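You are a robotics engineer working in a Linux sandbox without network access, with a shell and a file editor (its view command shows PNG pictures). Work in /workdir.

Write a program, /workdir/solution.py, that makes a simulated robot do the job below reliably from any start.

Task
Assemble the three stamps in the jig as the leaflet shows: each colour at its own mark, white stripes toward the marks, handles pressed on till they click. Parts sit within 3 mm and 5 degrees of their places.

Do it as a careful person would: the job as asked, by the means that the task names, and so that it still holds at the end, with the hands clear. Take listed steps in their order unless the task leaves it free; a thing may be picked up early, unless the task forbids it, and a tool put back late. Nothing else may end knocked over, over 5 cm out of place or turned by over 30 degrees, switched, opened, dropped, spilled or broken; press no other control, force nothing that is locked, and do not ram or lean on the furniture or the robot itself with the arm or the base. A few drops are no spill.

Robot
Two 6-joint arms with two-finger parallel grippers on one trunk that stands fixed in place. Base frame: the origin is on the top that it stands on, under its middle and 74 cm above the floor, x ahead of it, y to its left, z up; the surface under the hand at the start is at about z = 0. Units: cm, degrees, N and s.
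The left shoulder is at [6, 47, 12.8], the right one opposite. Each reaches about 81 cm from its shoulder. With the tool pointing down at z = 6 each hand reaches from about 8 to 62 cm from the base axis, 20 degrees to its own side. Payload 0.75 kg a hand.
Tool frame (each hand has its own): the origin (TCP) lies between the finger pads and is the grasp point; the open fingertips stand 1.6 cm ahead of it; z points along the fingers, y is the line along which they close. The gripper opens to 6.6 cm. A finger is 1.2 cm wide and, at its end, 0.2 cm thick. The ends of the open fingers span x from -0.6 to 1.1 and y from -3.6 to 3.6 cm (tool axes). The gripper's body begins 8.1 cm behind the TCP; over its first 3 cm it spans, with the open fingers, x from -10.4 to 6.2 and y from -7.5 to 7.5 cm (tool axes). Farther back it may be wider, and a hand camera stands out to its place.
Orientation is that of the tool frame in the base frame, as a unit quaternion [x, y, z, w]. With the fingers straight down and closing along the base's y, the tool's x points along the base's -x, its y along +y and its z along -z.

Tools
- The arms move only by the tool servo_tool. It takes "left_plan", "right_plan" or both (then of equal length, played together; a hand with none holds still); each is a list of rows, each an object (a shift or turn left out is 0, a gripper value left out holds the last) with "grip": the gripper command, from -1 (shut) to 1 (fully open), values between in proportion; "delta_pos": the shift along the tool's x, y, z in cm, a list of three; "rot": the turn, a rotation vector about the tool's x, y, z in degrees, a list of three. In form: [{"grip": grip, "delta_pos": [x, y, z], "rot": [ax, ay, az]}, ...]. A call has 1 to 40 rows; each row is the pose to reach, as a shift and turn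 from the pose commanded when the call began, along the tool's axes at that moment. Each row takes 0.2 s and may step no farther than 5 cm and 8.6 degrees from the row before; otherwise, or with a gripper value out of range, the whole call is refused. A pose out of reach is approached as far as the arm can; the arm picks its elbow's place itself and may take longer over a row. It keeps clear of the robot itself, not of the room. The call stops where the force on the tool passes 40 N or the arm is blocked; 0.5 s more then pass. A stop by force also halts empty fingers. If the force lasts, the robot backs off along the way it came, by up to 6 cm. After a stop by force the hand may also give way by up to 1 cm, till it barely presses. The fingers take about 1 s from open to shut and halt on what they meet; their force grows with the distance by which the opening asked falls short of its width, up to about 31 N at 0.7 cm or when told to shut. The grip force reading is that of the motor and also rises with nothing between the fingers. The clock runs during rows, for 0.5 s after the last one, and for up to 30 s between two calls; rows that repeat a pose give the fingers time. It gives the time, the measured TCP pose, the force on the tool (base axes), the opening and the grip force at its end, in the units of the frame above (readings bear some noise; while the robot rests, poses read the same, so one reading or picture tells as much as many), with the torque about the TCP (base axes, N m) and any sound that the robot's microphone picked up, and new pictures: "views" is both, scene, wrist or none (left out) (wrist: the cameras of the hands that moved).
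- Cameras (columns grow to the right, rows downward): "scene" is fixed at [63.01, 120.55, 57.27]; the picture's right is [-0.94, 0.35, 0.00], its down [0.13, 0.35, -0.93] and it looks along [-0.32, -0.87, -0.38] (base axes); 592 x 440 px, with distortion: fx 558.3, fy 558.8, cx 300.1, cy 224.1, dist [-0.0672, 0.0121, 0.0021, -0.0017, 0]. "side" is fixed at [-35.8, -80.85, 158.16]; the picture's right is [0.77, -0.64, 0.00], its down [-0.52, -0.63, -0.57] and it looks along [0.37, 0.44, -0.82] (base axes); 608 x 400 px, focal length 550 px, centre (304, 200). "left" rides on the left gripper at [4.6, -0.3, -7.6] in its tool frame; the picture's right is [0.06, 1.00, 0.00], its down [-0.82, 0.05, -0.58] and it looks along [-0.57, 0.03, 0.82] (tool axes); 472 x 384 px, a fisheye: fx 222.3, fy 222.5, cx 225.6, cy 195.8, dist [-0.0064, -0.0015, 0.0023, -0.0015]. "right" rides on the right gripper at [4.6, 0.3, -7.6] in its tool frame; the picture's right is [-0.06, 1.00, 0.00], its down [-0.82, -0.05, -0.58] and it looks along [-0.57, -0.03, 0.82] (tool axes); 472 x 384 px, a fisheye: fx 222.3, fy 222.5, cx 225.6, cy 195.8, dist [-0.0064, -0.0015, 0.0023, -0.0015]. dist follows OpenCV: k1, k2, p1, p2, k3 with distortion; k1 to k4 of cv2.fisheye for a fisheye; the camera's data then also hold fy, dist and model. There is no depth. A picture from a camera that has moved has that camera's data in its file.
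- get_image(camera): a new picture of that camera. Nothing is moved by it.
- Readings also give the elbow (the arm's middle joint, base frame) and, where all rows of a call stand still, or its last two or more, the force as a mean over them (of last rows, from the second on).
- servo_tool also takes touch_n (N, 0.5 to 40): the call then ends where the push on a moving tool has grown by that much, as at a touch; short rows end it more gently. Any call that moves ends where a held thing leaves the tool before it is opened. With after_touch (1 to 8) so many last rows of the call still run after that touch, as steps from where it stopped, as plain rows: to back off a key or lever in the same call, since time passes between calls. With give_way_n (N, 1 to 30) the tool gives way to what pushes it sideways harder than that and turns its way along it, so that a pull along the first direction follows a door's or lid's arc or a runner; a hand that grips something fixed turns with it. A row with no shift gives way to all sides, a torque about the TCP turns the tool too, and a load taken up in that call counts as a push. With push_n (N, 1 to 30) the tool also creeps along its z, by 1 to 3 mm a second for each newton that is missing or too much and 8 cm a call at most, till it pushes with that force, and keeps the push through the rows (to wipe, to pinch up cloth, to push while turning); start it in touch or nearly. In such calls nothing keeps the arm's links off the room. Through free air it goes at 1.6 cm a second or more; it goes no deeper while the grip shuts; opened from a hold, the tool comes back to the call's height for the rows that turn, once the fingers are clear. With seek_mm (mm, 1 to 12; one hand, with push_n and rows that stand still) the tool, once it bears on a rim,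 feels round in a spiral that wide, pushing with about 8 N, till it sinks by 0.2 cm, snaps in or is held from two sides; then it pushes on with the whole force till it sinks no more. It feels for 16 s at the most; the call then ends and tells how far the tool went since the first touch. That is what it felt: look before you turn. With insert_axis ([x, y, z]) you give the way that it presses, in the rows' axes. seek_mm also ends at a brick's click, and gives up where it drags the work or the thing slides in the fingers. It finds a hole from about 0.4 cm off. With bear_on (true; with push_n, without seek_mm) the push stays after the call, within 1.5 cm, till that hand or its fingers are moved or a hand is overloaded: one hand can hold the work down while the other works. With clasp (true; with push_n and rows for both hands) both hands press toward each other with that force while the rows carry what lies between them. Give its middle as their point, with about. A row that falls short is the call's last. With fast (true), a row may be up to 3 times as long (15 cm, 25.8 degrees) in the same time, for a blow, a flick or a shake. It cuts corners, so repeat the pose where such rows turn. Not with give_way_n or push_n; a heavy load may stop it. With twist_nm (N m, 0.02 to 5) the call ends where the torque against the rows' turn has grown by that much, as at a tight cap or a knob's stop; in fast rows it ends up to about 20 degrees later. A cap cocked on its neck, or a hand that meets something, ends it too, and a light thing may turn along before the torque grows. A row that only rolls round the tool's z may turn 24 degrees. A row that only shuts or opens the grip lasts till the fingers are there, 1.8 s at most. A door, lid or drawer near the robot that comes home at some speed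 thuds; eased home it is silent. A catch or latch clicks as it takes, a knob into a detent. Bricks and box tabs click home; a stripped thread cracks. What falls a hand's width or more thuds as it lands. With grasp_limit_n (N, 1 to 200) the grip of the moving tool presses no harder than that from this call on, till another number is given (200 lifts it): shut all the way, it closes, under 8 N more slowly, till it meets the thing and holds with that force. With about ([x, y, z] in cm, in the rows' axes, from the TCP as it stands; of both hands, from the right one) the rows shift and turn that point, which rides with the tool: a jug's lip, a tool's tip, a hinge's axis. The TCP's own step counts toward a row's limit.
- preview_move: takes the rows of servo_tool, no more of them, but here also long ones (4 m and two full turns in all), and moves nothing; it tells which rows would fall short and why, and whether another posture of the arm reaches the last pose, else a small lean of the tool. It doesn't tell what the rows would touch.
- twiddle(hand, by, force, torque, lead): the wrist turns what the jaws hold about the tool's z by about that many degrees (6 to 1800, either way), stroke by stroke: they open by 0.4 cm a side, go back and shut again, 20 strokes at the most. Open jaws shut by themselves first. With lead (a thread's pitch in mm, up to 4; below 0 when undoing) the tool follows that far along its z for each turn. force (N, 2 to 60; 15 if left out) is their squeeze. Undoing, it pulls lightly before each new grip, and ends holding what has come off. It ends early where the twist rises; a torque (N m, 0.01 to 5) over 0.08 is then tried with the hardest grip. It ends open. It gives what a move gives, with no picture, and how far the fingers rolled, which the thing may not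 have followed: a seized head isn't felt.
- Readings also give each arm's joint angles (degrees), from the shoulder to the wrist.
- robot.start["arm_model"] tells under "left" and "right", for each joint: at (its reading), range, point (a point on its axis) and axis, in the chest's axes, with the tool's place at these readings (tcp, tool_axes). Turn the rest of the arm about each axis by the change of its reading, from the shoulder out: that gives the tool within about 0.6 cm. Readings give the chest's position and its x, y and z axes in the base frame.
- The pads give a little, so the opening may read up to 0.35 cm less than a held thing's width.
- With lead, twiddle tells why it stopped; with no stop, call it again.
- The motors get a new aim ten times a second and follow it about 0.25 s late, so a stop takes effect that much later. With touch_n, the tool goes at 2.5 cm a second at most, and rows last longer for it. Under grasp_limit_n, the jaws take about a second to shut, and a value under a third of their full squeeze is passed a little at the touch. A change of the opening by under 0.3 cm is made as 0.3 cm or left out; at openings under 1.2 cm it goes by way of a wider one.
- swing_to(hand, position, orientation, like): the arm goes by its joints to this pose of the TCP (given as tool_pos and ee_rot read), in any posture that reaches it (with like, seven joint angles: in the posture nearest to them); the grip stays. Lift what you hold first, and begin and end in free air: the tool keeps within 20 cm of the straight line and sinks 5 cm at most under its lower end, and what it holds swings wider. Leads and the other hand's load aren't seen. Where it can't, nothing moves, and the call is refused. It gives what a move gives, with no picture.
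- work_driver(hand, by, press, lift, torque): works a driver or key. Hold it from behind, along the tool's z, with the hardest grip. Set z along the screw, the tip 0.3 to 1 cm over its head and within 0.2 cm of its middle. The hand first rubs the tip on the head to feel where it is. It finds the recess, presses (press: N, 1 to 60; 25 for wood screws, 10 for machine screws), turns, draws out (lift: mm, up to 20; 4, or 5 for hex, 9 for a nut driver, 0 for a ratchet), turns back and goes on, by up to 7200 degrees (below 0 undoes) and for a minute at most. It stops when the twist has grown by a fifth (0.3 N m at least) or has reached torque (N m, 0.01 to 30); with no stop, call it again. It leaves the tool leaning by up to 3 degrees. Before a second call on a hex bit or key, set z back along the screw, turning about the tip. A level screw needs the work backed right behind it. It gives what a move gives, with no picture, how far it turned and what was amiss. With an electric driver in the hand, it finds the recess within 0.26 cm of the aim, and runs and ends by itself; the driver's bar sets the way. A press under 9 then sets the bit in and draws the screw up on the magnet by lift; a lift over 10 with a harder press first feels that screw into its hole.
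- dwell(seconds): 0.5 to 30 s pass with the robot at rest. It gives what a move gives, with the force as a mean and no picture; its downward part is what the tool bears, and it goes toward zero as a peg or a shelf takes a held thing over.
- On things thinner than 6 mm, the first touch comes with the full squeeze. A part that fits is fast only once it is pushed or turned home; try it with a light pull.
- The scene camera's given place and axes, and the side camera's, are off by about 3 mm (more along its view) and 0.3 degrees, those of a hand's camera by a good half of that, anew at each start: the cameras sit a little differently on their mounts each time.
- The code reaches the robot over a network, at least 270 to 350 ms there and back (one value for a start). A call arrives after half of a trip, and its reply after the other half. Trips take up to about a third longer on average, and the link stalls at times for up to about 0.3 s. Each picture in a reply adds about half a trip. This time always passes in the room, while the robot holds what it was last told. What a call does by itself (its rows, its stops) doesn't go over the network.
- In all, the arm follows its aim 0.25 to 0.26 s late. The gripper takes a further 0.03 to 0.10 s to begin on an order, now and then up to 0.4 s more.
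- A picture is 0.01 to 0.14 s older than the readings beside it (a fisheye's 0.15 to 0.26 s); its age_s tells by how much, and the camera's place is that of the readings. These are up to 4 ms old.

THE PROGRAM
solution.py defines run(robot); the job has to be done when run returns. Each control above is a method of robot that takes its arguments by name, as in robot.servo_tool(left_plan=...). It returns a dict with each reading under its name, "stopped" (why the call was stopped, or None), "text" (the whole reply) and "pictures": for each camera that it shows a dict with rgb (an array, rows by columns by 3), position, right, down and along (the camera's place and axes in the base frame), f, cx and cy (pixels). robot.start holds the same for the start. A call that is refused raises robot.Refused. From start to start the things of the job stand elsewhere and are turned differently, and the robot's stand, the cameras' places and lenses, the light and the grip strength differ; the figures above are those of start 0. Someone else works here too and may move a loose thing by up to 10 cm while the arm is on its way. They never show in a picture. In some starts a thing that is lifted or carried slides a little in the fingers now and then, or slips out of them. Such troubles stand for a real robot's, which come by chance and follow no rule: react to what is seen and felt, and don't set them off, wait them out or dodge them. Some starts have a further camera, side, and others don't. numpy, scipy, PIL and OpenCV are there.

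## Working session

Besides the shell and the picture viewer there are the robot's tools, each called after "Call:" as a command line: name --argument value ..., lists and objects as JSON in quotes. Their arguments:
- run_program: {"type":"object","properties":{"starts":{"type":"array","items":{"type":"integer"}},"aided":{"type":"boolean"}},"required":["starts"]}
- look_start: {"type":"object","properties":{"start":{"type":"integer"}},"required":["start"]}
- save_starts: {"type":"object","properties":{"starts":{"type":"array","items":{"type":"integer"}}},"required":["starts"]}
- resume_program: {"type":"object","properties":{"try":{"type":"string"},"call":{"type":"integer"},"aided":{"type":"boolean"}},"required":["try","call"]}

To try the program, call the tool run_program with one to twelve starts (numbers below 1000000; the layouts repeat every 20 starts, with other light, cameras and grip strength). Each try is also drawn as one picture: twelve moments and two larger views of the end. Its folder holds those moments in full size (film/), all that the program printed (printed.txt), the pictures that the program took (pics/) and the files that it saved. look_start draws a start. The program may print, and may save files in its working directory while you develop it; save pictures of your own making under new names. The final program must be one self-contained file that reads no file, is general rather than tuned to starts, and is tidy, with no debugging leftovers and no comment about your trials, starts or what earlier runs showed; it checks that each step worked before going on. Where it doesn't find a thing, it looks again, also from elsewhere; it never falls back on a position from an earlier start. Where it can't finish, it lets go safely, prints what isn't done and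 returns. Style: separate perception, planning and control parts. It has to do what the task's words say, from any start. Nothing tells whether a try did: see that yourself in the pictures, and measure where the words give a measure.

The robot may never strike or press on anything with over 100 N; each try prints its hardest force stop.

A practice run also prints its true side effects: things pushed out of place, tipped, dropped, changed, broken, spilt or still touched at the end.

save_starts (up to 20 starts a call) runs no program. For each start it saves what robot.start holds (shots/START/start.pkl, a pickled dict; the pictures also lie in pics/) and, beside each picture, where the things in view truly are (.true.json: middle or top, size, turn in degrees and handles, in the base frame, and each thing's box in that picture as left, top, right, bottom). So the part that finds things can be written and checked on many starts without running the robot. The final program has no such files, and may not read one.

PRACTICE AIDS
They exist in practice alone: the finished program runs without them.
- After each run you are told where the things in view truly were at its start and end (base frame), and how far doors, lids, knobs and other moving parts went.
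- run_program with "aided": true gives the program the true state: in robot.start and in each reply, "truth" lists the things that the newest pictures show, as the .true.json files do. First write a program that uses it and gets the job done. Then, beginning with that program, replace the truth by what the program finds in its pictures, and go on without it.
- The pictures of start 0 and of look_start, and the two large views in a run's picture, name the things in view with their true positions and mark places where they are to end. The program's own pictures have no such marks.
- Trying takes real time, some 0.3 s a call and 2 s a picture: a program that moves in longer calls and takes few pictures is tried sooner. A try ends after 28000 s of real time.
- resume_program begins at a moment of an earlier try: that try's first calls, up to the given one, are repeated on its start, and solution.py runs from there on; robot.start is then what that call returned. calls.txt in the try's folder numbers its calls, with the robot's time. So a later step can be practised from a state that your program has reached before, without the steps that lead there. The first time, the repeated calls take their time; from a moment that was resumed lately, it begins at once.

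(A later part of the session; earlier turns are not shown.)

```bash
cd /workdir && cat src/e*.py src/f*.py
```

```text
# ------------------------------------------------------------------ planning

BASE, SHOULDER, ELBOW, FOREARM, WRIST, ROLL = range(6)
OPENING = 6.6
HAND_RADIUS = 13.0               # of the gripper's body round the tool's axis
ROOM_BEHIND_JIG = 22.0           # the hand's body keeps within this where it can: the leaflet stands beyond
LONGEST_REACH = 55.5             # from the shoulder, for exact work with the hand upright
FOOT_RADIUS, FOOT_HEIGHT = 11.5, 8.0     # the robot keeps its fingers out of about this room round an arm's foot
MAST_RADIUS = 6.0                # of what stands on the robot's middle
BODY = np.array(list(itertools.product(np.linspace(-10.4, 6.2, 7), np.linspace(-7.5, 7.5, 6), (-8.1, -11.1, -15))))
ROLLING_PITCH = {0: 35, 2: -45}  # for each quarter: with this lean the hand can give a fallen part a quarter turn


@dataclass(eq=False)
class Grasp:
    arm: object
    part: Part
    quarter: int             # the hand's turn on the part; at 0 the fingers take its ends, the camera sees its stripe
    offset: float            # of the fingers from the part's middle
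    pitch: float             # of the hand about the line between the fingers
    slack: float             # how much wider than the part the fingers open
    direct: bool = False     # whether the part can go straight to its seat, or a fallen one be rolled
    cost: float = 0.0

    APPROACH = 4.0

    @property
    def width(self):
        return self.part.kind.width if self.quarter % 2 else self.part.kind.length

    @property
    def gap(self):
        return min(OPENING, self.width + self.slack)

    @property
    def on_part(self):
        """The tool's pose in the part's frame."""
        kind = self.part.kind
        pivot = kind.height / 2 if kind.fallen else (kind.height + kind.tips) / 2
        return (flat(0, 0, pivot, 90 * self.quarter) @ step((self.offset, 0, 0, 0, self.pitch, 0))
                @ pose((FINGER_X, 0, FINGERTIPS + kind.tips - pivot), DOWN))

    @property
    def pose(self):
        return self.part.pose @ self.on_part

    @property
    def approach(self):
        return self.pose @ pose((0, 0, -self.APPROACH))

    @property
    def lookout(self):
        """The upright pose from which the camera sees the part and what lies round it."""
        yaw = yaw_of(self.part.pose) + 90 * self.quarter
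        return flat(*self.part.middle[:2], 11.5, yaw) @ pose((1.5, 0, 0), DOWN)

    @property
    def room_at_foot(self):
        points = np.vstack([apply(T, finger_points(self.gap)) for T in (self.pose, self.approach)])
        aside = np.linalg.norm(points[:, :2] - self.arm.chain.shoulder[:2], axis=1)
        return np.maximum(aside - FOOT_RADIUS, points[:, 2] - FOOT_HEIGHT).min()


@functools.cache
def finger_points(gap):
    """Points on the open fingers, in the tool's frame."""
    points = []
    for z in (*np.linspace(FINGERTIPS, -2.7, 9), -4, -5.5):
        first, last, thickness = finger_section(z)
        points += [(x, side * (gap / 2 + out), z)
                   for x in np.linspace(first - 0.1, last + 0.1, 3) for side in (-1, 1) for out in (0, thickness + 0.05)]
    return np.array(points)


def clearance(points, things):
    """Least distance of points from parts and from the jig; below 0 where they are inside."""
    least = np.inf
    for thing in things:
        local = apply(inverse(thing.pose), points)
        if isinstance(thing, Jig):
            boxes = [(JIG_WIDTH, JIG_LENGTH, PLATE_TOP)]
        else:
            boxes = [(thing.kind.width, thing.kind.length, thing.kind.height), (0.7, 2 * POST_Y + 0.7, thing.kind.top)]
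        for width, length, top in boxes:
            beyond = np.c_[np.abs(local[:, :2]) - (width / 2, length / 2), local[:, 2] - top]
            least = min(least, (np.linalg.norm(np.maximum(beyond, 0), axis=1) + np.minimum(beyond.max(1), 0)).min())
    return least


def room_for_body(T, things, table=0.0):
    """How far the gripper's body keeps from things, the table and the robot's mast, beyond a margin.

    The camera and the fingers' links stand out below a hand that leans, so its margin is wider."""
    body = apply(T, BODY)
    margin = 1 + 0.03 * tilt_of(T @ pose(rotation=DOWN))
    return min(clearance(body, things) - margin, body[:, 2].min() - table - 1.5,
               np.hypot(*body[:, :2].T).min() - MAST_RADIUS)


def toward_leaflet(points, jig):
    """How deep points go into the room behind the jig where the leaflet leans."""
    x, y, z = (points - jig.pose[:3, 3]).T
    return max(0, np.minimum(x - ROOM_BEHIND_JIG - 0.7 * (z - 10), 34 - np.abs(y)).max())


def cramped(room):
    return 10 * max(0, 0.5 - room) + 0.5 * max(0, 1.5 - room)


def serves(arm, arms, seat):
    """Whether an arm may work at a seat: it reaches it with ease, or no other is nearer."""
    return arm.chain.radius(seat) <= max(LONGEST_REACH, min(other.chain.radius(seat) for other in arms))


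def all_grasps(arm, part, may_serve):
    for quarter in ROLLING_PITCH if part.kind.fallen else range(4):
        aside = 1.2 if quarter % 2 else min(0.7, part.kind.width / 2 - 0.6)
        fits_seat = may_serve and not part.kind.fallen and (quarter == 0 or (quarter == 2 and not part.kind.striped))
        for offset, pitch, slack in itertools.product((0, -aside, aside), (0, -15, 15, -30, 30), (1.5, 0.8)):
            yield Grasp(arm, part, quarter, offset, pitch, slack, fits_seat and not offset and not pitch)
        if part.kind.fallen:
            yield Grasp(arm, part, quarter, 0, ROLLING_PITCH[quarter], 1.5, True)


def plan_grasps(part, seat, arms, jig, obstacles, failures):
    """The ways to take a part that the arms can reach, the best first; failures are arms and poses that failed."""
    near = [thing for thing in obstacles if thing is not part and norm(thing.pose[:2, 3] - part.pose[:2, 3]) < 28]
    grasps = [grasp for arm in arms if arm.chain.radius(part.pose) <= LONGEST_REACH + 3
              for grasp in all_grasps(arm, part, serves(arm, arms, seat))]
    for grasp in grasps:
        T = grasp.pose
        room = min(clearance(apply(T, finger_points(grasp.gap)), near), room_for_body(T, near, min(0, part.pose[2, 3])))
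        failed = sum(arm is grasp.arm and norm(difference(old, T) / (1, 1, 1, 20, 20, 20)) < 1 for arm, old in failures)
        grasp.cost = ((not grasp.direct) * (3 + 0.04 * abs(grasp.pitch)) + 0.3 * (grasp.quarter % 2)
                      + 1.3 * abs(grasp.offset) + 0.6 * (grasp.slack < 1) + 2 * failed
                      + cramped(room) + cramped(grasp.room_at_foot) + 0.01 * grasp.arm.chain.radius(T)
                      + 3 * toward_leaflet(np.vstack([apply(T, BODY), apply(grasp.lookout, BODY)]), jig))
    return filter(within_reach, sorted(grasps, key=lambda grasp: grasp.cost))


def within_reach(grasp):
    chain = grasp.arm.chain
    if chain.radius(grasp.lookout) > LONGEST_REACH + 1.5:
        return False
    postures = [chain.solve(T, spare=10) for T in (grasp.lookout, raised(grasp.approach, 2.5), raised(grasp.pose, 9))]
    return all(joints is not None and abs(joints[ROLL] - postures[0][ROLL]) < 60 for joints in postures)


def plan_stopover(arm, arms, kind, in_hand, obstacles):
    """Where a held part can be put down to be taken anew, at best in reach of both arms; its pose there.

    A part that hangs aslant is put down aslant if the hand can't lean far enough."""
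    handy_yaws = (-90, 90) if kind.fallen else (0,) if kind.striped else (0, 180)
    hand_tilt = tilt_of(in_hand @ pose(rotation=DOWN))
    options = []
    for x, y in itertools.product(range(15, 27, 2), (*range(-6, 7, 2), *range(-22, 23, 4))):
        radii = [other.chain.radius(flat(x, y, 0)) for other in arms]
        room = min(clearance([(x, y, 0.5)], obstacles) - 3.5, 4.5)
        cost = 0.1 * abs(y) + 0.03 * abs(x - 21) + 6 * (max(radii) > LONGEST_REACH - 2) - room + cramped(room)
        for yaw, aslant in itertools.product(range(-150, 181, 30), (0, 0.2, 0.5, 1) if hand_tilt > 10 else (0,)):
            turned = min(abs(wrap(yaw - handy)) for handy in handy_yaws)
            options.append((cost + 0.01 * turned + 4 * (turned > 60) + 0.01 * (aslant * hand_tilt) ** 2,
                            x, y, yaw, aslant))
    for _, x, y, yaw, aslant in sorted(options)[:2000]:
        place = flat(x, y, 0, yaw)
        lean = np.cross((place @ inverse(in_hand))[:3, 2], (0, 0, -1))
        place[:3, :3] = turn(aslant * hand_tilt * unit(lean)) @ place[:3, :3]
        place = raised(place, -apply(place, ring(kind.width, kind.length, 0))[:, 2].min())
        T = place @ inverse(in_hand)
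        if room_for_body(T, obstacles) > 0.3:
            postures = [arm.chain.solve(raised(T, height), spare=10) for height in (9, 0)]
            if all(joints is not None and abs(joints[ROLL] - postures[0][ROLL]) < 60 for joints in postures):
                return place
    return None


# ------------------------------------------------------------------- control


class Chain:
    """Kinematics of one arm."""

    JOINTS = [0, 1, 3, 4, 5, 6]          # of the seven that are read, these move

    def __init__(self, model, chest):
        self.axes = unit(np.array(model["axis"])[self.JOINTS]) @ chest[:3, :3].T
        self.points = apply(chest, np.array(model["point"])[self.JOINTS])
        self.rest = np.array(model["at"])[self.JOINTS]
        self.limits = np.array(model["range"])[self.JOINTS].T
        self.tool = chest @ pose(model["tcp"], Rotation.from_matrix(np.transpose(model["tool_axes"])).as_matrix())
        self.shoulder = self.points[SHOULDER]
        self.roll_sense = -np.sign(self.axes[ROLL] @ self.tool[:3, 2])

    def forward(self, joints):
        """The tool's pose, and its shift and turn in the base's axes for a degree of each joint."""
        T, axes, points = np.eye(4), [], []
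        for axis, point, angle in zip(self.axes, self.points, joints - self.rest):
            axes.append(T[:3, :3] @ axis)
            points.append(apply(T, point))
            rotation = turn(axis * angle)
            T = T @ pose(point - rotation @ point, rotation)
        T = T @ self.tool
        return T, np.vstack([np.radians(np.cross(axes, T[:3, 3] - points)).T, np.transpose(axes)])

    def solve(self, goal, seed=None, spare=0.0):
        """Joint angles for a pose of the tool; None where it is out of reach, with so many degrees to spare."""
        joints = np.array(self.guess(goal) if seed is None else seed, float)
        for _ in range(25):
            T, jacobian = self.forward(joints)
            error = np.r_[goal[:3, 3] - T[:3, 3], turn_vector(goal[:3, :3] @ T[:3, :3].T)]
            if np.abs(error).max() < 1e-3:
                joints[ROLL] = wrap(joints[ROLL])
                return joints if np.all(np.abs(joints - self.limits.mean(0)) < np.ptp(self.limits, axis=0) / 2 - spare) else None
            change = np.linalg.solve(jacobian.T @ jacobian + 1e-6 * np.eye(6), jacobian.T @ error)
            joints += change * min(1, 25 / np.abs(change).max())
        return None

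    def guess(self, goal):
        joints = self.rest.copy()
        swing = wrap(self.bearing(goal) - self.bearing(self.tool))
        joints[BASE] += swing * self.axes[BASE, 2]
        joints[ROLL] += wrap(yaw_of(goal[:3, :3] @ self.tool[:3, :3].T) - swing) * self.roll_sense
        return joints

    def upright(self, position, roll):
        """The pose of the hand straight down at a place, for an angle of its last joint."""
        yaw = (roll - self.guess(pose(position, DOWN))[ROLL]) * self.roll_sense
        return pose(position, turn((0, 0, yaw)) @ DOWN)

    def bearing(self, T):
        return np.degrees(np.arctan2(*(T[:2, 3] - self.shoulder[:2])[::-1]))

    def radius(self, T):
        return norm(T[:2, 3] - self.shoulder[:2])


class Trouble(Exception):
    """A step did not go as planned."""


def line(start, end, stride):
    """Poses along the straight way between two poses, with a gentle start and end."""
    change = difference(start, end)
    count = int(np.ceil(1.25 * max(norm(change[:3]) / stride, norm(change[3:]) / 8, 0.1)))
    shares = np.arange(1, count + 1) / count
    return [start @ step(change * share) for share in shares - 0.2 * np.sin(2 * np.pi * shares) / (2 * np.pi)]


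def in_steps(start, poses):
    """Adds poses in between wherever a step is longer than a row may be."""
    result = []
    for before, after in zip([start, *poses], poses):
        change = difference(before, after)
        count = int(max(norm(change[:3]) / 4.8, norm(change[3:]) / 8.1)) + 1
        result += [before @ step(change * index / count) for index in range(1, count + 1)]
    return result


class Arm:
    """One arm. Its joints stick, so exact moves all end with the same stroke, whose lag is learnt."""

    STROKE = np.array([0.8, 0, 0, 1.3, 0, 1.2])      # degrees, for the joints that a descent leaves still
    RISE = 2.5
    STIFFNESS = 900.0                                # of the big joints, in N cm a degree

    def __init__(self, robot, hand):
        self.robot, self.hand, self.reply = robot, hand, robot.start
        chest = pose(self.reply["chest position"], np.transpose(self.reply["chest axes"]))
        self.chain = Chain(self.reply["arm_model"][hand], chest)
        self.side = np.sign(self.chain.shoulder[1])
        self.home = pose((30, 30 * self.side, 21), DOWN)
        self.command = self.reading
        self.adrift = True           # whether the commanded pose is known only roughly
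        self.mount = inverse(self.reading) @ camera_pose(self.reply["pictures"][hand])
        self.lead = np.zeros(6)      # how far the joints' aims lie beyond them after a stroke
        self.strokes = 0             # since the last travel
        self.lean = np.zeros(3)      # how the hand truly leans against its readings, in the axes of the base joint
        self.load = None             # the width of what the fingers hold
        self.parked = False
        self.sounds = []

    # -- readings

    def read(self, name):
        return self.reply[f"{self.hand}_{name}"]

    @property
    def reading(self):
        return pose(self.read("tool_pos"), Rotation.from_quat(self.read("ee_rot")).as_matrix())

    @property
    def joints(self):
        return np.array(self.read("joint angles"))[Chain.JOINTS]

    @property
    def pose(self):
        return self.leaned(self.reading, 1)

    def leaned(self, T, sense):
        """Turns a read pose into a true one (sense 1), or the other way (-1)."""
        return pose(T[:3, 3], turn(sense * turn((0, 0, self.chain.bearing(T))) @ self.lean) @ T[:3, :3])

    def look(self):
        self.send([self.command], views="wrist")
        return self.view()

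    def view(self):
        return View(self.reply["pictures"][self.hand], self.pose, self.mount, self.read("finger_gap"))

    def calibrate(self):
        """Learns from the last picture how the camera sits on the hand; whether that worked."""
        mount = find_mount(self.view())
        self.mount = self.mount if mount is None else mount
        return mount is not None

    def level_by(self, view, level):
        """Learns the hand's lean from the pose of something level; corrects the view and that pose."""
        rotation = np.degrees(np.cross(level[:3, 2], (0, 0, 1)))
        self.lean += turn((0, 0, -self.chain.bearing(view.tool))) @ rotation
        correction = pose(view.tool[:3, 3], turn(rotation)) @ pose(-view.tool[:3, 3])
        view.pose, view.tool = correction @ view.pose, correction @ view.tool
        return correction @ level

    def heard_click(self):
        return any("snap" in sound or "click" in sound for sound in self.sounds)

    def check_load(self):
        if self.load and self.read("finger_gap") < self.load - 0.8:
            self.load = None
            raise Trouble("the part left the fingers")

    # -- moves

    def joints_for(self, T):
        joints = self.chain.solve(T, spare=-4)
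        if joints is None:
            raise Trouble(f"the {self.hand} arm can't reach {np.round(T[:3, 3], 1)}")
        return joints

    def rows(self, poses):
        changes = [difference(self.command, T).tolist() for T in poses]
        return [{"delta_pos": change[:3], "rot": change[3:]} for change in changes]

    def may_pass(self, poses):
        """Asks the robot whether it would go through some poses without coming too near to itself."""
        poses = [self.leaned(T, -1) for T in poses]
        halfway = self.chain.forward((self.joints_for(self.command) + self.joints_for(poses[0])) / 2)[0]
        return "fall short" not in self.robot.preview_move(**{f"{self.hand}_plan": self.rows([halfway, *poses])})["text"]

    def send(self, poses, gap=None, views="none"):
        """Commands a run of poses, one for each row."""
        self.parked, poses = False, in_steps(self.command, poses)
        for first in range(0, len(poses), 20):
            rows, T = self.rows(poses[first:first + 20]), poses[first:first + 20][-1]
            if gap is not None:
                rows = [{**row, "grip": float(np.clip(2 * gap / OPENING - 1, -1, 1))} for row in rows]
            self.reply = self.robot.servo_tool(**{f"{self.hand}_plan": rows}, views=views)
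            self.sounds += re.findall(r"heard: (.*)", self.reply["text"])
            short = norm(self.reading[:3, 3] - T[:3, 3]) > 4.5 or "out of reach" in self.reply["text"]
            halted = bool(self.reply["stopped"]) or short
            self.command, self.adrift = (self.reading, True) if halted else (T, self.adrift)
            self.check_load()
            if halted:
                raise Trouble(self.reply["stopped"] or "the arm fell short")

    def shift(self, vector, stride=2.0):
        """Moves straight on from the commanded pose, along the base's axes."""
        self.send(line(self.command, pose(vector) @ self.command, stride))

    def sweep(self, start, end, stride):
        """The straight way between two poses, on which the hand turns along with the arm's base."""
        def swung(T, sense):
            return pose(T[:3, 3], turn((0, 0, sense * self.chain.bearing(T))) @ T[:3, :3])

        return [swung(T, 1) for T in line(swung(start, -1), swung(end, -1), stride)]

    def travel(self, goal, height, limit=np.inf):
        """Goes up to a height, across, and down to a pose. It rolls the hand where that has room."""
        goal = self.leaned(goal, -1)
        start, end = (raised(T, max(0, height - T[2, 3])) for T in (self.command, goal))
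        first, last = (self.joints_for(T)[ROLL] for T in (start, end))
        middle, rolls = (start[:3, 3] + end[:3, 3]) / 2, [(first + last) / 2]
        if abs(last - first) > 25:
            middle[0] = min(middle[0], limit - HAND_RADIUS)
            rolls = np.linspace(first, last, int(abs(last - first) / 8) + 2)
        aside = middle[:2] - self.chain.shoulder[:2]
        middle[:2] += unit(aside) * max(0, 2 * HAND_RADIUS - norm(aside))
        turning = [self.leaned(self.chain.upright(middle, roll), -1) for roll in rolls]
        stride, self.strokes = 3.0 if self.load else 4.0, 0
        self.send(line(self.command, start, stride) + self.sweep(start, turning[0], stride) + turning[1:]
                  + self.sweep(turning[-1], end, stride) + line(end, goal, stride))

    def stroke(self, goal):
        """Comes down to a pose from a little above it."""
        goal = self.leaned(goal, -1)
        aim = self.joints_for(goal) + self.lead
        back = self.joints_for(raised(goal, self.RISE)) + self.lead - self.STROKE
        way = [self.chain.forward(joints)[0] for joints in np.linspace(back, aim, 9)]
        self.send(line(self.command, way[0], 2.0) + way + way[-1:])
        self.strokes += 1
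        if self.reading[2, 3] < goal[2, 3] + 0.5 or self.strokes == 1:
            lag = np.clip(wrap(aim - self.joints_for(self.reading)), -1.5, 1.5)
            self.lead += (lag - self.lead) * max(0.25, 1 / (self.strokes + 0.5))

    def settle(self, goal, tolerance, strokes=3):
        for _ in range(strokes):
            self.stroke(goal)
            miss = difference(self.pose, goal)
            if norm(miss[:2]) < tolerance and abs(miss[2]) < 0.15 + tolerance and norm(miss[3:]) < 12 * tolerance:
                break

    def touch_down(self, free, most):
        """Lowers the hand by a free way, and on in small steps till it stops following."""
        top, asked = self.pose[2, 3], 0
        for depth in (free, *np.arange(free + 0.25, most, 0.25)):
            self.shift((0, 0, asked - depth), 0.5)
            asked = depth
            if asked - (top - self.pose[2, 3]) > 0.45:
                break

    def move_joints(self, change, rows):
        aim = self.joints_for(self.command)
        poses = [self.chain.forward(aim + change * share)[0] for share in np.arange(1, rows + 1) / rows]
        self.send(poses + poses[-1:])

    def bear_down(self, force):
        """Adds to the hand's push straight down; a negative force eases it."""
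        levers = np.degrees(self.chain.forward(self.joints_for(self.reading))[1][2])
        levers[[BASE, FOREARM, WRIST, ROLL]] = 0
        self.move_joints(-force * levers / self.STIFFNESS, int(abs(force) / 5) + 1)

    def set_gap(self, gap):
        self.load = None
        self.send([self.command] * 4, gap)

    def grip(self, width):
        self.load = None
        self.send([self.command] * 7, 0.0)
        if abs(self.read("finger_gap") - width + 0.1) > 0.5:
            raise Trouble(f"the fingers shut to {self.read('finger_gap')} cm on a part of {width} cm")
        self.load = width

    def regain_command(self):
        """Sets the hand upright and clear of the joints' ends, if a stop has left the commanded pose in doubt."""
        if self.adrift:
            joints = np.clip(self.joints, self.chain.limits[0] + 8, self.chain.limits[1] - 8)
            upright = self.chain.solve(self.chain.upright(self.chain.forward(joints)[0][:3, 3], joints[ROLL]), spare=4)
            joints = joints if upright is None else upright
            self.swing_to(self.chain.forward(joints)[0], joints)

    def swing_to(self, T, joints):
        """Goes to a pose in free air by an absolute order, after which the commanded pose is known."""
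        self.reply = self.robot.swing_to(hand=self.hand, position=T[:3, 3].tolist(),
                                         orientation=Rotation.from_matrix(T[:3, :3]).as_quat().tolist(),
                                         like=np.insert(joints, 2, 0).tolist())
        self.adrift = bool(self.reply["stopped"])
        self.command = self.reading if self.adrift else T
```

```bash
cd /workdir && sed -n 1,330p src/g*.py
```

```text
# ------------------------------------------------------------------- the job


@dataclass
class Hold:
    """A part in the fingers."""
    arm: Arm
    part: Part
    in_hand: np.ndarray      # its pose in the tool's frame
    fallback: np.ndarray     # a pose in which it can be put down: as a rule that from which it was taken

    @property
    def pose(self):
        return self.arm.pose @ self.in_hand

    def tool_for(self, place):
        return place @ inverse(self.in_hand)

    def rolled(self):
        """The same hold on a fallen part, told as of a part that lies one roll nearer to upright."""
        old = self.part.kind
        new = tipped(old.fallen, old.spin, 90 if old.tip > 90 else 0)
        change = old.frame @ inverse(new.frame)
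        return Hold(self.arm, Part(new, self.part.colour, self.part.pose @ change), self.in_hand @ change, None)


class Job:
    """Builds the three stamps layer by layer, and checks each step."""

    ROUNDS = 20              # of taking a part, for each layer
    PRESSES = 4              # on each handle

    def __init__(self, robot):
        self.robot = robot
        self.arms = [Arm(robot, "left"), Arm(robot, "right")]
        self.working = self.arms[0]
        self.hold = None
        self.jig = None                  # as the working hand saw it last
        self.loose = []                  # the parts that lie about
        self.stacks = [[], [], []]       # the parts in each pocket, with their poses in the jig's frame
        self.clicked = set()             # the pockets whose handles are pressed home
        self.jig_in_doubt = False
        self.pocket_in_doubt = None
        self.astray = None               # a part that got away, with the pose that it had last
        self.dropped = {}                # by colour, such parts while they are not built in: they may have fallen over
        self.failed_grasps = []
        self.searches = {}               # for each kind of part, the lookouts that are left to try

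    # -- what is known

    def built(self):
        return [Part(part.kind, part.colour, self.jig.pose @ part.pose) for stack in self.stacks for part in stack]

    def things(self):
        return [self.jig, *self.built(), *self.loose]

    def seat(self, kind, slot):
        """Where a part is to rest, in the jig's frame: on the middle of the part that guides it."""
        if kind is COVER:
            return flat(POCKET_X, (slot - 1) * PITCH, kind.seat)
        guide = self.stacks[slot][0 if kind is DIE else 1].pose
        return flat(*guide[:2, 3], kind.seat, yaw_of(guide))

    def suits(self, part, slot):
        return part.colour not in COLOURS or part.colour == self.jig.colours[slot]

    def candidates(self, kind, slot):
        return [part for part in self.loose if part.kind.upright is kind.upright and self.suits(part, slot)]

    # -- getting about

    def safe_height(self, arm):
        """A height of the TCP at which the fingers and their load pass over everything."""
        tallest = max([5.0] + [part.pose[2, 3] + part.kind.top for stack in self.stacks for part in stack])
        return tallest + 2.2 + FINGERTIPS + (1.5 if arm.load else 0)

    def go(self, arm, goal):
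        for other in self.arms:
            if other is not arm:
                self.park(other)
        self.working = arm
        arm.travel(goal, self.safe_height(arm), self.jig.pose[0, 3] + ROOM_BEHIND_JIG if self.jig else np.inf)

    def park(self, arm):
        if not arm.parked:
            self.working = arm
            arm.travel(arm.home, self.safe_height(arm), arm.home[0, 3] + 2 * HAND_RADIUS)
            self.swing_home(arm)

    def swing_home(self, arm):
        self.working = arm
        arm.swing_to(arm.home, arm.joints_for(arm.home))
        arm.parked = True

    def arm_for(self, slot):
        seat = self.jig.pose @ self.seat(COVER, slot)
        return min(self.arms, key=lambda arm: (not serves(arm, self.arms, seat), arm is not self.working))

    def over_pocket(self, slot, height):
        """The pose from which the camera looks straight into a pocket, past the fingers and their load."""
        return self.jig.pose @ pose((POCKET_X + 3, (slot - 1) * PITCH, height), DOWN)

    # -- looking

    def locate_jig(self, arm):
        """Finds the jig from high up, and learns from it how the hand leans."""
        places = [(35, 4), (35, -3), (27, 4), (43, 10), (35, 16), (20, 4), (27, 18)]
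        if self.jig:
            places.insert(0, (self.jig.pose[0, 3] + 1, max(self.jig.pose[1, 3] * arm.side, 0)))
        for x, y in places:
            self.go(arm, pose((x, y * arm.side, 17), DOWN))
            arm.look()
            if not arm.load:
                arm.calibrate()
            view = arm.view()
            jig = find_jig(view)
            if jig:
                self.jig, self.jig_in_doubt = Jig(jig.colours, arm.level_by(view, jig.pose)), False
                return
        raise Trouble(f"the {arm.hand} hand does not find the jig")

    def see_jig(self, arm, view, others=()):
        """Finds the jig's exact pose in a close view."""
        fit = fit_jig(view, self.jig, sum(self.stacks, []), others)
        if fit.support < 0.55:
            self.jig_in_doubt = True
            raise Trouble("the jig does not show where it was")
        self.jig.pose = arm.level_by(view, fit.pose)

    def add_fallen(self, view, parts):
        for dropped in self.dropped.values():
            parts = with_fallen(view, parts, dropped, self.jig, self.built())
        return parts

    def scan(self, view):
        """Renews what is known of the loose parts under the camera; returns those that it sees."""
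        found = [part for part in self.add_fallen(view, find_parts(view, [self.jig, *self.built()]))
                 if part.support > 0.45 and not covers(self.jig, part.middle)]
        note("scan", [(p.name, p.kind.spin, p.kind.tip, p.middle, yaw_of(p.pose), p.support) for p in found if p.colour in self.dropped]) if self.dropped else None
        for part in found:
            part.support *= np.interp(view.slant(part.middle), (25, 45), (1, 0.6))
        kept = []
        for old in self.loose:
            rivals = [part for part in found if norm(part.middle[:2] - old.middle[:2]) < 3]
            plain = (view.slant(old.middle) < 25 and view.shows(apply(old.pose, ring(6, 8, 1))).all()
                     and not covers(self.jig, old.middle))
            if rivals and not plain and old.support > rivals[0].support + 0.05:
                found.remove(rivals[0])
                kept.append(old)
            elif not rivals and not plain:
                kept.append(old)
        self.loose = kept + found
        return found

    def scan_jig(self, arm, view, wanted):
        """Looks for a part of the wanted sort on the jig; returns it in a list if it lies loose there."""
        self.see_jig(arm, view)
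        found = self.add_fallen(view, find_on_jig(view, wanted.kind.upright, wanted.colour, self.jig, self.built()))
        found = [part for part in found if part.colour == wanted.colour and covers(self.jig, part.middle)]
        note("on jig", [(part.name, (inverse(self.jig.pose) @ part.pose)[:3, 3], tilt_of(part.pose), part.support) for part in found])
        if not found:
            return []
        part = max(found, key=lambda part: part.support)
        for slot, stack in enumerate(self.stacks):
            if LAYERS[len(stack):][:1] == (part.kind,) and self.suits(part, slot):
                miss = difference(self.jig.pose @ self.seat(part.kind, slot), part.pose)
                if norm(miss[:3]) < 0.5 and (abs(miss[5]) < 20 or not part.kind.striped):
                    if self.accept(view, Part(part.kind, part.colour, part.pose), slot):
                        return []
        self.loose = [old for old in self.loose if norm(old.middle - part.middle) > 2.5] + [part]
        return [part]

    def look_down_on(self, place, height):
        """Brings the nearer hand over a place, or as near as it gets; returns the arm and its view."""
        arm = min(self.arms, key=lambda arm: norm(place - arm.chain.shoulder[:2]) - 8 * (arm is self.working))
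        away = place - arm.chain.shoulder[:2]
        place = arm.chain.shoulder[:2] + unit(away) * np.clip(norm(away), 18, LONGEST_REACH - 2)
        self.go(arm, pose((min(place[0], self.jig.pose[0, 3] + ROOM_BEHIND_JIG - 7), place[1], height), DOWN))
        return arm, arm.look()

    def lookouts(self, shifts):
        """Arms and poses from which they see the two sides of the jig, for each of some shifts away from it."""
        for shift, arm, x in itertools.product(shifts, self.arms, (49, 38, 27, 16)):
            place = pose((x - min(abs(shift), 8), self.jig.pose[1, 3] + arm.side * (30 + shift), 21), DOWN)
            if 10 < arm.chain.radius(place) < LONGEST_REACH - 4:
                yield arm, place

    def look_from(self, arm, place):
        self.go(arm, place)
        self.scan(arm.look())

    def survey(self):
        for arm, place in self.lookouts([0]):
            self.look_from(arm, place)

    def search(self, kind, slots):
        """Looks about till it knows a part of some kind that can be taken; returns its pocket and grasp."""
        lookouts = self.searches.setdefault(kind, self.lookouts([-5, -18, 10, -28, 0, -12, 18]))
        while (choice := self.choose(kind, slots)) is None:
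            lookout = next(lookouts, None)
            if lookout is None:
                raise Trouble(f"no {kind.name} was found within reach")
            self.look_from(*lookout)
        return choice

    def search_round(self, part):
        """Looks for a part that got away, round the place where it was last."""
        def count():
            return sum(other.kind.upright is part.kind.upright and other.colour == part.colour
                       for other in self.loose + self.built())

        known, self.dropped[part.colour] = count(), part
        for shift in ((0, 0), (-9, 0), (0, 10), (0, -10), (9, 0)):
            place = part.middle[:2] + shift
            arm, view = self.look_down_on(place, 17)
            self.scan(view)
            if count() <= known and clearance([(*place, 0)], [self.jig]) < 6:
                self.scan_jig(arm, view, part)
            if count() > known:
                return

    def see_load(self, view):
        """Finds how the held part sits in the fingers now; whether it shows there."""
        hold = self.hold
        hold.part.pose = view.tool @ hold.in_hand
        track_held(view, hold.part, [self.jig, *self.built()])
        note("held", difference(pose(rotation=DOWN), inverse(view.tool) @ hold.part.pose), hold.part.support)
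        if hold.part.support > 0.27:
            hold.in_hand = inverse(view.tool) @ hold.part.pose
        return hold.part.support > 0.27

    def see_jig_and_load(self):
        view = self.hold.arm.look()
        self.hold.part.pose = self.hold.pose
        self.see_jig(self.hold.arm, view, [self.hold.part])
        if not self.see_load(view):
            raise Trouble(f"the {self.hold.part.name} does not sit in the fingers as it should")
        return view

    # -- taking a part

    def grasps(self, part, slot):
        seat = self.jig.pose @ self.seat(part.kind.upright, slot)
        return plan_grasps(part, seat, self.arms, self.jig, self.things(), self.failed_grasps)

    def choose(self, kind, slots):
        """The pocket and the grasp to do next: a part that lies on the jig, else the easiest."""
        options = [(grasp.cost + 6 * max(0, 0.65 - part.support) - 20 * covers(self.jig, part.middle), slot, grasp)
                   for slot in slots for part in self.candidates(kind, slot)
                   for grasp in itertools.islice(self.grasps(part, slot), 1)]
        return min(options, key=lambda option: option[0])[1:] if options else None

    def inspect(self, grasp, slot):
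        """Looks at a part from close by, and returns the grasp that suits it as it lies now."""
        for _ in range(3):
            arm, old = grasp.arm, grasp.part
            self.go(arm, grasp.lookout)
            view = arm.look()
            self.loose.remove(old)
            if old.kind.fallen or old.colour in self.dropped:
                self.dropped[old.colour] = old
            seen = self.scan_jig(arm, view, old) if covers(self.jig, old.middle) else self.scan(view)
            seen = [part for part in seen if part in self.candidates(old.kind, slot)]
            if not seen:
                self.astray = old
                raise Trouble(f"the {old.name} is not where it was")
            part = min(seen, key=lambda part: norm(part.middle - old.middle))
            options = list(itertools.islice(self.grasps(part, slot), 30))
            if not options:
                raise Trouble(f"the {part.name} is out of reach")
            here = [option for option in options if option.arm is arm and abs(difference(view.tool, option.lookout)[5]) < 25]
            options.sort(key=lambda option: option.cost - (option in here))
            grasp = next(filter(self.clear_of_foot, options), options[0])
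            if grasp in here and view.slant(part.middle) < 25:
                break
        return grasp

    def clear_of_foot(self, grasp):
        arm = grasp.arm
        if arm.chain.radius(grasp.pose) > 2 * HAND_RADIUS + 2:
            return True
        if abs(arm.read("finger_gap") - grasp.gap) > 0.3:
            arm.set_gap(grasp.gap)
        nearer = pose((*0.35 * unit(arm.chain.shoulder[:2] - grasp.pose[:2, 3]), 0))
        return arm.may_pass([grasp.lookout, nearer @ grasp.approach, nearer @ grasp.pose])

    def pick(self, grasp):
        """Takes a part, steering by the camera."""
        arm, part = grasp.arm, grasp.part
        others = [thing for thing in self.things()
                  if thing is not part and norm(thing.pose[:2, 3] - part.pose[:2, 3]) < 9]
        arm.set_gap(grasp.gap)
        self.failed_grasps.append((arm, grasp.pose))
        hover = part.kind.height - part.kind.tips + 0.8
        for back in (grasp.APPROACH, hover, hover, hover):
            part.pose = levelled(part)
            arm.settle(grasp.pose @ pose((0, 0, -back)), 0.12, 1 if back > hover else 2)
            track(arm.look(), part, others, (0.4, 1.1) if back > hover and grasp.pitch else (0.4,))
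            if part.support < 0.35:
                self.loose.remove(part)
                self.astray = part
                raise Trouble(f"the {part.name} is no longer under the hand")
            part.pose = levelled(part)
            miss = difference(arm.pose, grasp.pose)
            if back == hover and abs(miss[0]) < 0.25 and abs(miss[1]) < 0.18 and abs(miss[5]) < 2.5:
                break
        else:
            raise Trouble(f"the hand does not come to rest over the {part.name}")
        arm.shift(grasp.pose[:3, 2] * miss[2], 0.6)
        note("at grasp", difference(arm.pose, grasp.pose), part.support)
        if difference(arm.pose, grasp.pose)[2] > 0.45:
            raise Trouble(f"the fingers met something beside the {part.name}")
        in_hand = inverse(grasp.on_part)
        in_hand[[0, 2], 3] = (inverse(arm.pose) @ part.pose)[[0, 2], 3]
        self.loose.remove(part)
        self.hold = Hold(arm, part, in_hand, part.pose)
        arm.grip(grasp.width)
        arm.shift(-3 * grasp.pose[:3, 2])
        self.failed_grasps.pop()

    # -- putting it down

    def stopover(self, hold):
        place = plan_stopover(hold.arm, self.arms, hold.part.kind, hold.in_hand, self.things())
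        note("stopover", hold.part.name, hold.part.kind.tip, place is not None and (place[:3, 3], yaw_of(place), tilt_of(place)))
        return hold.fallback if place is None else raised(place, self.jig.pose[2, 3])

    def roll_over(self):
```

```bash
cd /workdir && sed -n 331,600p src/g*.py; cat tail.py; cat exp5.py
```

```text
        """Has the fallen part in the fingers put down with a quarter turn, if there is a place for that."""
        rolled = self.hold.rolled()
        rolled.fallback = self.stopover(rolled)
        if rolled.fallback is not None:
            self.hold = rolled

    def put_aside(self):
        """Sets the held part down where either hand can take it well, or else back where it was."""
        hold, arm = self.hold, self.hold.arm
        for _ in range(2):
            place, before = self.stopover(hold), hold.in_hand
            self.go(arm, hold.tool_for(raised(place, 4)))
            seen = self.see_load(arm.look())
            if norm(difference(before, hold.in_hand)[3:]) < 5:
                break
        if not seen:
            self.set_down_here()
            return
        arm.settle(hold.tool_for(raised(place, 1.5)), 0.3, 2)
        arm.touch_down(0.8, 2.8)
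        note("set down", hold.pose[:3, 3], tilt_of(hold.pose), arm.read("ft_force"))
        self.loose.append(Part(hold.part.kind, hold.part.colour, flat(*hold.pose[:3, 3], yaw_of(hold.pose))))
        self.let_go(arm)

    def set_down_here(self):
        """Lowers the held part straight down till it rests on something; how it lies then has to be looked at."""
        hold = self.hold
        hold.arm.touch_down(1.0, hold.pose[2, 3] + 1.3)
        hold.part.pose, self.astray = hold.pose, hold.part
        self.let_go(hold.arm)

    def let_go(self, arm):
        self.hold = None
        arm.set_gap(min(OPENING, arm.read("finger_gap") + 1.6))
        arm.shift((0, 0, 4.5), 1.2)

    def insert(self, slot):
        """Brings the held part to its seat."""
        hold, arm, kind = self.hold, self.hold.arm, self.hold.part.kind
        if hold.in_hand[0, 0] > 0:
            hold.in_hand = hold.in_hand @ flat(0, 0, 0, 180)
        self.pocket_in_doubt = slot
        arm.sounds.clear()
        for bias in (0, 0, -0.07, 0.07, 0):
            self.go(arm, self.over_pocket(slot, self.safe_height(arm)))
            if not refit_stack(self.see_jig_and_load(), self.jig, self.stacks[slot], [hold.part]):
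                raise Trouble(f"the {self.stacks[slot][-1].name} does not show in its pocket")
            entry = self.seat(kind, slot) @ flat(bias, 0, kind.entry - kind.seat)
            arm.stroke(hold.tool_for(self.jig.pose @ raised(entry, 1.5)))
            self.see_jig_and_load()
            self.line_up(entry)
            if self.enter(slot):
                self.pocket_in_doubt = None
                return
            arm.shift((0, 0, 3), 1.0)
        raise Trouble(f"the {hold.part.name} does not go in")

    def line_up(self, entry):
        """Brings the held part to rest just over its entry."""
        def misfit():
            x, y, z, roll, pitch, yaw = difference(self.jig.pose @ entry, self.hold.pose)
            note("  misfit", [x, y, z, roll, pitch, yaw])
            return max(abs(x) + 0.05 * abs(yaw), abs(y) + 0.03 * abs(yaw), 0.03 * np.hypot(roll, pitch))

        for count, tolerance in enumerate(np.linspace(0.045, 0.09, 12)):
            self.hold.arm.stroke(self.hold.tool_for(self.jig.pose @ raised(entry, 0.5)))
            if misfit() < tolerance or count % 4 == 3:
                self.see_jig_and_load()
                if misfit() < tolerance + 0.015:
                    return

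    def enter(self, slot):
        """Lowers the lined-up part; whether it went down to its seat."""
        arm, kind = self.hold.arm, self.hold.part.kind

        def miss():
            return difference(self.jig.pose @ self.seat(kind, slot), self.hold.pose)

        depth = kind.entry - kind.seat
        arm.shift((0, 0, depth - 0.75 - miss()[2]), 0.2)
        self.see_jig_and_load()
        note("sunk", miss()[2] - depth, miss(), arm.read("ft_force"))
        if miss()[2] > depth + 0.6:
            raise Trouble(f"something is in the way of the {self.hold.part.name}")
        if miss()[2] > depth - 0.15 or norm(miss()[:2]) > 0.25:
            return False
        arm.shift((0, 0, -max(0, miss()[2]) - 0.15), 0.3)
        self.see_jig_and_load()
        note("in", miss(), arm.read("ft_force"))
        return miss()[2] < max(0.25, depth - 0.6) and norm(miss()[:2]) < 0.25 and norm(miss()[3:5]) < 5

    def accept(self, view, part, slot):
        """Counts a part as built in if the view shows it seated in a pocket; whether it does."""
        seat = self.seat(part.kind, slot)
        part.pose = self.jig.pose @ seat
        miss = offset_from_seat(view, part, [self.jig, *self.built()])
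        if miss is not None:
            self.stacks[slot].append(Part(part.kind, part.colour, seat @ flat(*miss[:2], 0, miss[5])))
        return miss is not None

    def check_top(self, arm, slot):
        """Makes sure that the uppermost part in a pocket is seated."""
        top = self.stacks[slot][-1]
        self.pocket_in_doubt = slot
        arm.travel(self.over_pocket(slot, top.kind.seat + top.kind.top + 5.5), 0)
        view = arm.look()
        self.see_jig(arm, view)
        self.pocket_in_doubt = None
        if not self.accept(view, self.stacks[slot].pop(), slot):
            self.astray = top
            raise Trouble(f"the {top.name} is not seated")

    def press(self, slot, along):
        """Presses a handle with the shut fingers till it clicks."""
        top = self.stacks[slot][-1].pose @ pose((0, along, HANDLE.height))
        arm = self.arm_for(slot)
        self.pocket_in_doubt = slot
        self.go(arm, self.over_pocket(slot, top[2, 3] + 5.5))
        self.see_jig(arm, arm.look())
        arm.set_gap(0.0)
        arm.settle(self.jig.pose @ top @ pose((FINGER_X, 0, FINGERTIPS + 0.8), DOWN), 0.15)
        arm.sounds.clear()
        try:
            arm.touch_down(0.6, 1.8)
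            for _ in range(16):
                if arm.heard_click() or arm.read("ft_force")[2] > 35:
                    break
                arm.bear_down(5)
            note("press", _, arm.pose[:3, 3], arm.read("ft_force"), arm.sounds)
            if arm.heard_click() and arm.read("ft_force")[2] < 30:
                arm.bear_down(5)
        finally:
            if arm.heard_click():
                self.clicked.add(slot)
        arm.shift((0, 0, 5))
        arm.set_gap(OPENING)
        if slot not in self.clicked:
            raise Trouble(f"the {self.stacks[slot][-1].name} does not click")
        self.pocket_in_doubt = None

    # -- the order of the work

    def add_part(self, kind, slots):
        """Brings one part into the jig, or to a place from where it can go there."""
        slot, grasp = self.search(kind, slots)
        grasp = self.inspect(grasp, slot)
        arm, part = grasp.arm, grasp.part
        note("take", part.name, slot, arm.hand, grasp.quarter, grasp.direct, grasp.cost, "o/p/s", grasp.offset, grasp.pitch, grasp.slack, part.pose[:3, 3], tilt_of(part.pose))
        self.pick(grasp)
        if part.kind.fallen and grasp.direct:
            self.roll_over()
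        if part.kind.fallen or not grasp.direct:
            self.put_aside()
            return
        self.insert(slot)
        self.stacks[slot].append(Part(kind, part.colour, self.seat(kind, slot)))
        self.let_go(arm)
        if kind is HANDLE and arm.heard_click():
            self.clicked.add(slot)
        else:
            self.check_top(arm, slot)
        if kind.striped or len(slots) == 1:
            self.dropped.pop(part.colour, None)

    def recover(self):
        """Gets the hand clear and empty after a trouble, and looks at all that is in doubt."""
        arm = self.working
        if not arm.load and arm.read("finger_gap") > 1:
            arm.set_gap(min(OPENING, arm.read("finger_gap") + 1.6))
        with contextlib.suppress(Trouble):
            arm.shift((0, 0, max(0, self.safe_height(arm) - arm.command[2, 3])))
        arm.regain_command()
        if self.hold and not arm.load:
            self.hold.part.pose = self.hold.pose
            self.astray, self.hold = self.hold.part, None
        if self.jig_in_doubt:
            self.locate_jig(arm)
        if self.hold:
            self.put_aside()
        arm.set_gap(OPENING)
        if self.astray:
            self.search_round(self.astray)
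            self.astray = None
        slot, self.pocket_in_doubt = self.pocket_in_doubt, None
        if slot is None or slot in self.clicked or any(covers(self.jig, part.middle) for part in self.loose):
            return
        if self.stacks[slot]:
            arm = self.arm_for(slot)
            self.go(arm, self.over_pocket(slot, self.safe_height(arm) + 2))
            self.check_top(arm, slot)

    def attempt(self, action, *arguments):
        """Does a step; whether it went well. After a trouble it gets ready for the next try."""
        for count in range(5):
            try:
                action(*arguments)
                return count == 0
            except (Trouble, self.robot.Refused) as trouble:
                note("TROUBLE", trouble, self.working.reading[:3, 3])
                print(f"Trouble: {trouble}.")
                action, arguments = self.recover, ()
        return False

    def insist(self, action, *arguments):
        return self.attempt(action, *arguments) or self.attempt(action, *arguments)

    def assemble(self):
        rounds, presses = [0] * len(LAYERS), [0] * len(self.stacks)
        while True:
            if self.hold or self.astray:
                self.attempt(self.recover)
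            if self.hold:
                self.attempt(self.set_down_here)
            if self.hold:
                return
            layers = [len(stack) for stack in self.stacks]
            unpressed = [slot for slot, layer in enumerate(layers)
                         if layer == len(LAYERS) and slot not in self.clicked and presses[slot] < self.PRESSES]
            layer = min((layer for layer in layers if layer < len(LAYERS) and rounds[layer] < self.ROUNDS),
                        default=None)
            if unpressed:
                self.attempt(self.press, unpressed[0], (0, POST_Y, -POST_Y, 0)[presses[unpressed[0]]])
                presses[unpressed[0]] += 1
            elif layer is not None:
                self.attempt(self.add_part, LAYERS[layer], [slot for slot in range(3) if layers[slot] == layer])
                rounds[layer] += 1
            else:
                return

    def report(self):
        if self.jig is None:
            print("Not done: the jig was not found, so no stamp is assembled.")
            return
        for slot, stack in enumerate(self.stacks):
            lacking = ", ".join(kind.name for kind in LAYERS[len(stack):])
            state = f"not done, it lacks: {lacking}" if lacking else "not done, its handle has not clicked"
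            print(f"The {COLOURS[self.jig.colours[slot]]} stamp is {'done' if slot in self.clicked else state}.")

    def work(self):
        for step_for in (self.swing_home, self.locate_jig):
            for arm in self.arms:
                self.insist(step_for, arm)
        if self.jig:
            self.attempt(self.survey)
            note("loose", [(p.name, p.middle, p.support) for p in self.loose], len(self.loose))
            self.assemble()
        for arm in self.arms:
            self.insist(self.park, arm)
        self.report()


def run(robot):
    Job(robot).work()


# ---- development only
import pickle as _pk, traceback as _tb, time as _tm
_LOG=[];_NOTES=[];_S={'calls':0,'t':0}
def _f(a):
    if isinstance(a,(np.ndarray,list,tuple)): return '['+' '.join(_f(x) for x in a)+']'
    if isinstance(a,(float,np.floating)): return '%.2f'%a
    return str(a)
def note(*a):
    _NOTES.append('c%d p%d '%(_S['calls'],len(_LOG)-1)+' '.join(_f(x) for x in a))
class _Rob:
    def __init__(s,r): s._r=r
    def __getattr__(s,n):
        v=getattr(s._r,n)
        if n in('servo_tool','get_image','swing_to','preview_move','dwell'):
            def f(**k):
                _S['calls']+=1;r=v(**k);_S['t']=r.get('t',_S['t'])
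                x=[l for l in r['text'].split('\n') if l and not l.startswith(('left_','right_','chest','t:','left joints','right joints'))]
                x=[l for l in x if 'png' not in l and 'picture' not in l and 'truth' not in l]
                if x: note('TEXT',' | '.join(x)[:300])
                return r
            return f
        return v
_look=Arm.look
def _look2(s):
    v=_look(s)
    tr=[t for t in s.reply.get('truth') or [] if norm(np.array(t['centre'][:2])-s.reading[:2,3])<(12 if t.get('tilt',0)>40 else 2.5) and 'leaflet' not in t['name'] and 'jig' not in t['name'] and 'board' not in t['name']]
    _LOG.append(dict(image=v.image.astype(np.uint8),view=v,hand=s.hand,truth=s.reply.get('truth'),call=_S['calls'],reading=s.reading))
    if tr: note('      TRUTH',[(t['name'][:9],t['centre'],t['yaw'],t['tilt']) for t in tr])
    return v
Arm.look=_look2
def _wrap(name):
    g=globals()[name]
    def f(view,part,*a):
        T=part.pose.copy();r=g(view,part,*a)
        _LOG[-1].setdefault('parts',[]).append((name,(LAYERS.index(part.kind.upright),part.kind.spin,part.kind.tip),part.colour,inverse(view.pose)@T,inverse(view.pose)@part.pose,part.support));return r
    globals()[name]=f
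_wrap('track');_wrap('track_held')
_sj=Job.see_jig
def _sj2(s,arm,view,*a):
    _LOG[-1]['stacks']=[(LAYERS.index(p.kind),p.colour,p.pose.copy()) for st in s.stacks for p in st]
    try: return _sj(s,arm,view,*a)
    finally: _LOG[-1]['jig']=(s.jig.colours,inverse(view.pose)@s.jig.pose);_LOG[-1]['view']=view
Job.see_jig=_sj2
_st=Arm.stroke
def _st2(s,goal):
    _st(s,goal)
    if _VERBOSE: note('  stroke',difference(goal,s.pose),s.lead)
Arm.stroke=_st2
_VERBOSE=False
_DROP=0.0
_send=Arm.send
_travel=Arm.travel
def _travel2(s,*a):
    _S['travel']=True
    try: _travel(s,*a)
    finally: _S['travel']=False
def _send2(s,poses,*a,**k):
    rng=_S.setdefault('rng',np.random.default_rng(int(abs(s.robot.start['right_tool_pos'][0])*1000+abs(s.robot.start['pictures']['left']['position'][1])*1e5)))
    if _S.get('travel') and s.load and rng.random()<_DROP and _S.get('drops',0)<3:
        _S['drops']=_S.get('drops',0)+1
        n=int(rng.integers(1,len(poses)+1));_send(s,poses[:n]);w=s.load;s.load=None
        _send(s,[s.command]*3,w+1.0);_send(s,[s.command]*6,0.0);s.load=w;s.adrift=True
        note('INJECTED DROP',s.reading[:3,3]);s.check_load()
    _send(s,poses,*a,**k)
Arm.travel=_travel2;Arm.send=_send2
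_run=run
def run(robot):
    t=_tm.process_time()
    globals()['print']=lambda *a:_S.setdefault('out',[]).append(a[0])
    try: _run(_Rob(robot))
    except Exception: _NOTES.append(_tb.format_exc());print(_tb.format_exc()[-600:])
    del globals()['print'];print(*_S.get('out',[])[-3:],len(_S.get('out',[]))-3,'troubles')
    for e in _LOG:
        d=dict(e.pop('view').__dict__);d.pop('image');d['fingers']=d['fingers'][1];e['viewdict']=d
    _pk.dump(_LOG,open('log.pkl','wb'));open('notes.txt','w').write('\n'.join(_NOTES)+'\n')
    print('calls',_S['calls'],'pics',len(_LOG),'cpu %.0f'%(_tm.process_time()-t))

_add=Job.add_part;_done=set()
def _add2(s,kind,slots):
    if len(slots)==1 or (kind,len(slots)) in _done or any(p.kind.fallen for p in s.loose): return _add(s,kind,slots)
    rng=_S.setdefault('rng2',np.random.default_rng(int(abs(s.robot.start['pictures']['left']['position'][1])*1e5)))
    slot,grasp=s.search(kind,slots);grasp=s.inspect(grasp,slot);part=grasp.part
    if part.kind.fallen: return _add(s,kind,slots)
    near=[t for t in s.things() if t is not part];opts=[]
    for q in range(4):
        for pitch in(35,-45):
            g=Grasp(grasp.arm,part,q,0,pitch,1.5)
            if within_reach(g) and min(room_for_body(g.pose,near),clearance(apply(g.pose,finger_points(g.gap)),near),g.room_at_foot-5,1-9*toward_leaflet(apply(g.pose,BODY),s.jig))>.5: opts.append((rng.random()+.6*(q%2),g))
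    if not opts:
        s.pick(grasp);s.put_aside();return
    g=min(opts,key=lambda o:o[0])[1];s.go(g.arm,g.lookout);s.pick(g);_done.add((kind,len(slots)))
    new=tipped(kind,int(wrap(-90*g.quarter+(180 if g.pitch>0 else 0))),90)
    h=Hold(g.arm,Part(new,part.colour,part.pose),s.hold.in_hand@inverse(new.frame),None);place=s.stopover(h)
    if place is None: s.put_aside();return
    s.go(g.arm,h.tool_for(raised(place,rng.choice([1.2,1.2,4,7]))));s.hold=None;g.arm.set_gap(OPENING)
    s.astray=Part(kind,part.colour,place);raise Trouble('TIPPED ON PURPOSE '+part.name)
Job.add_part=_add2
```

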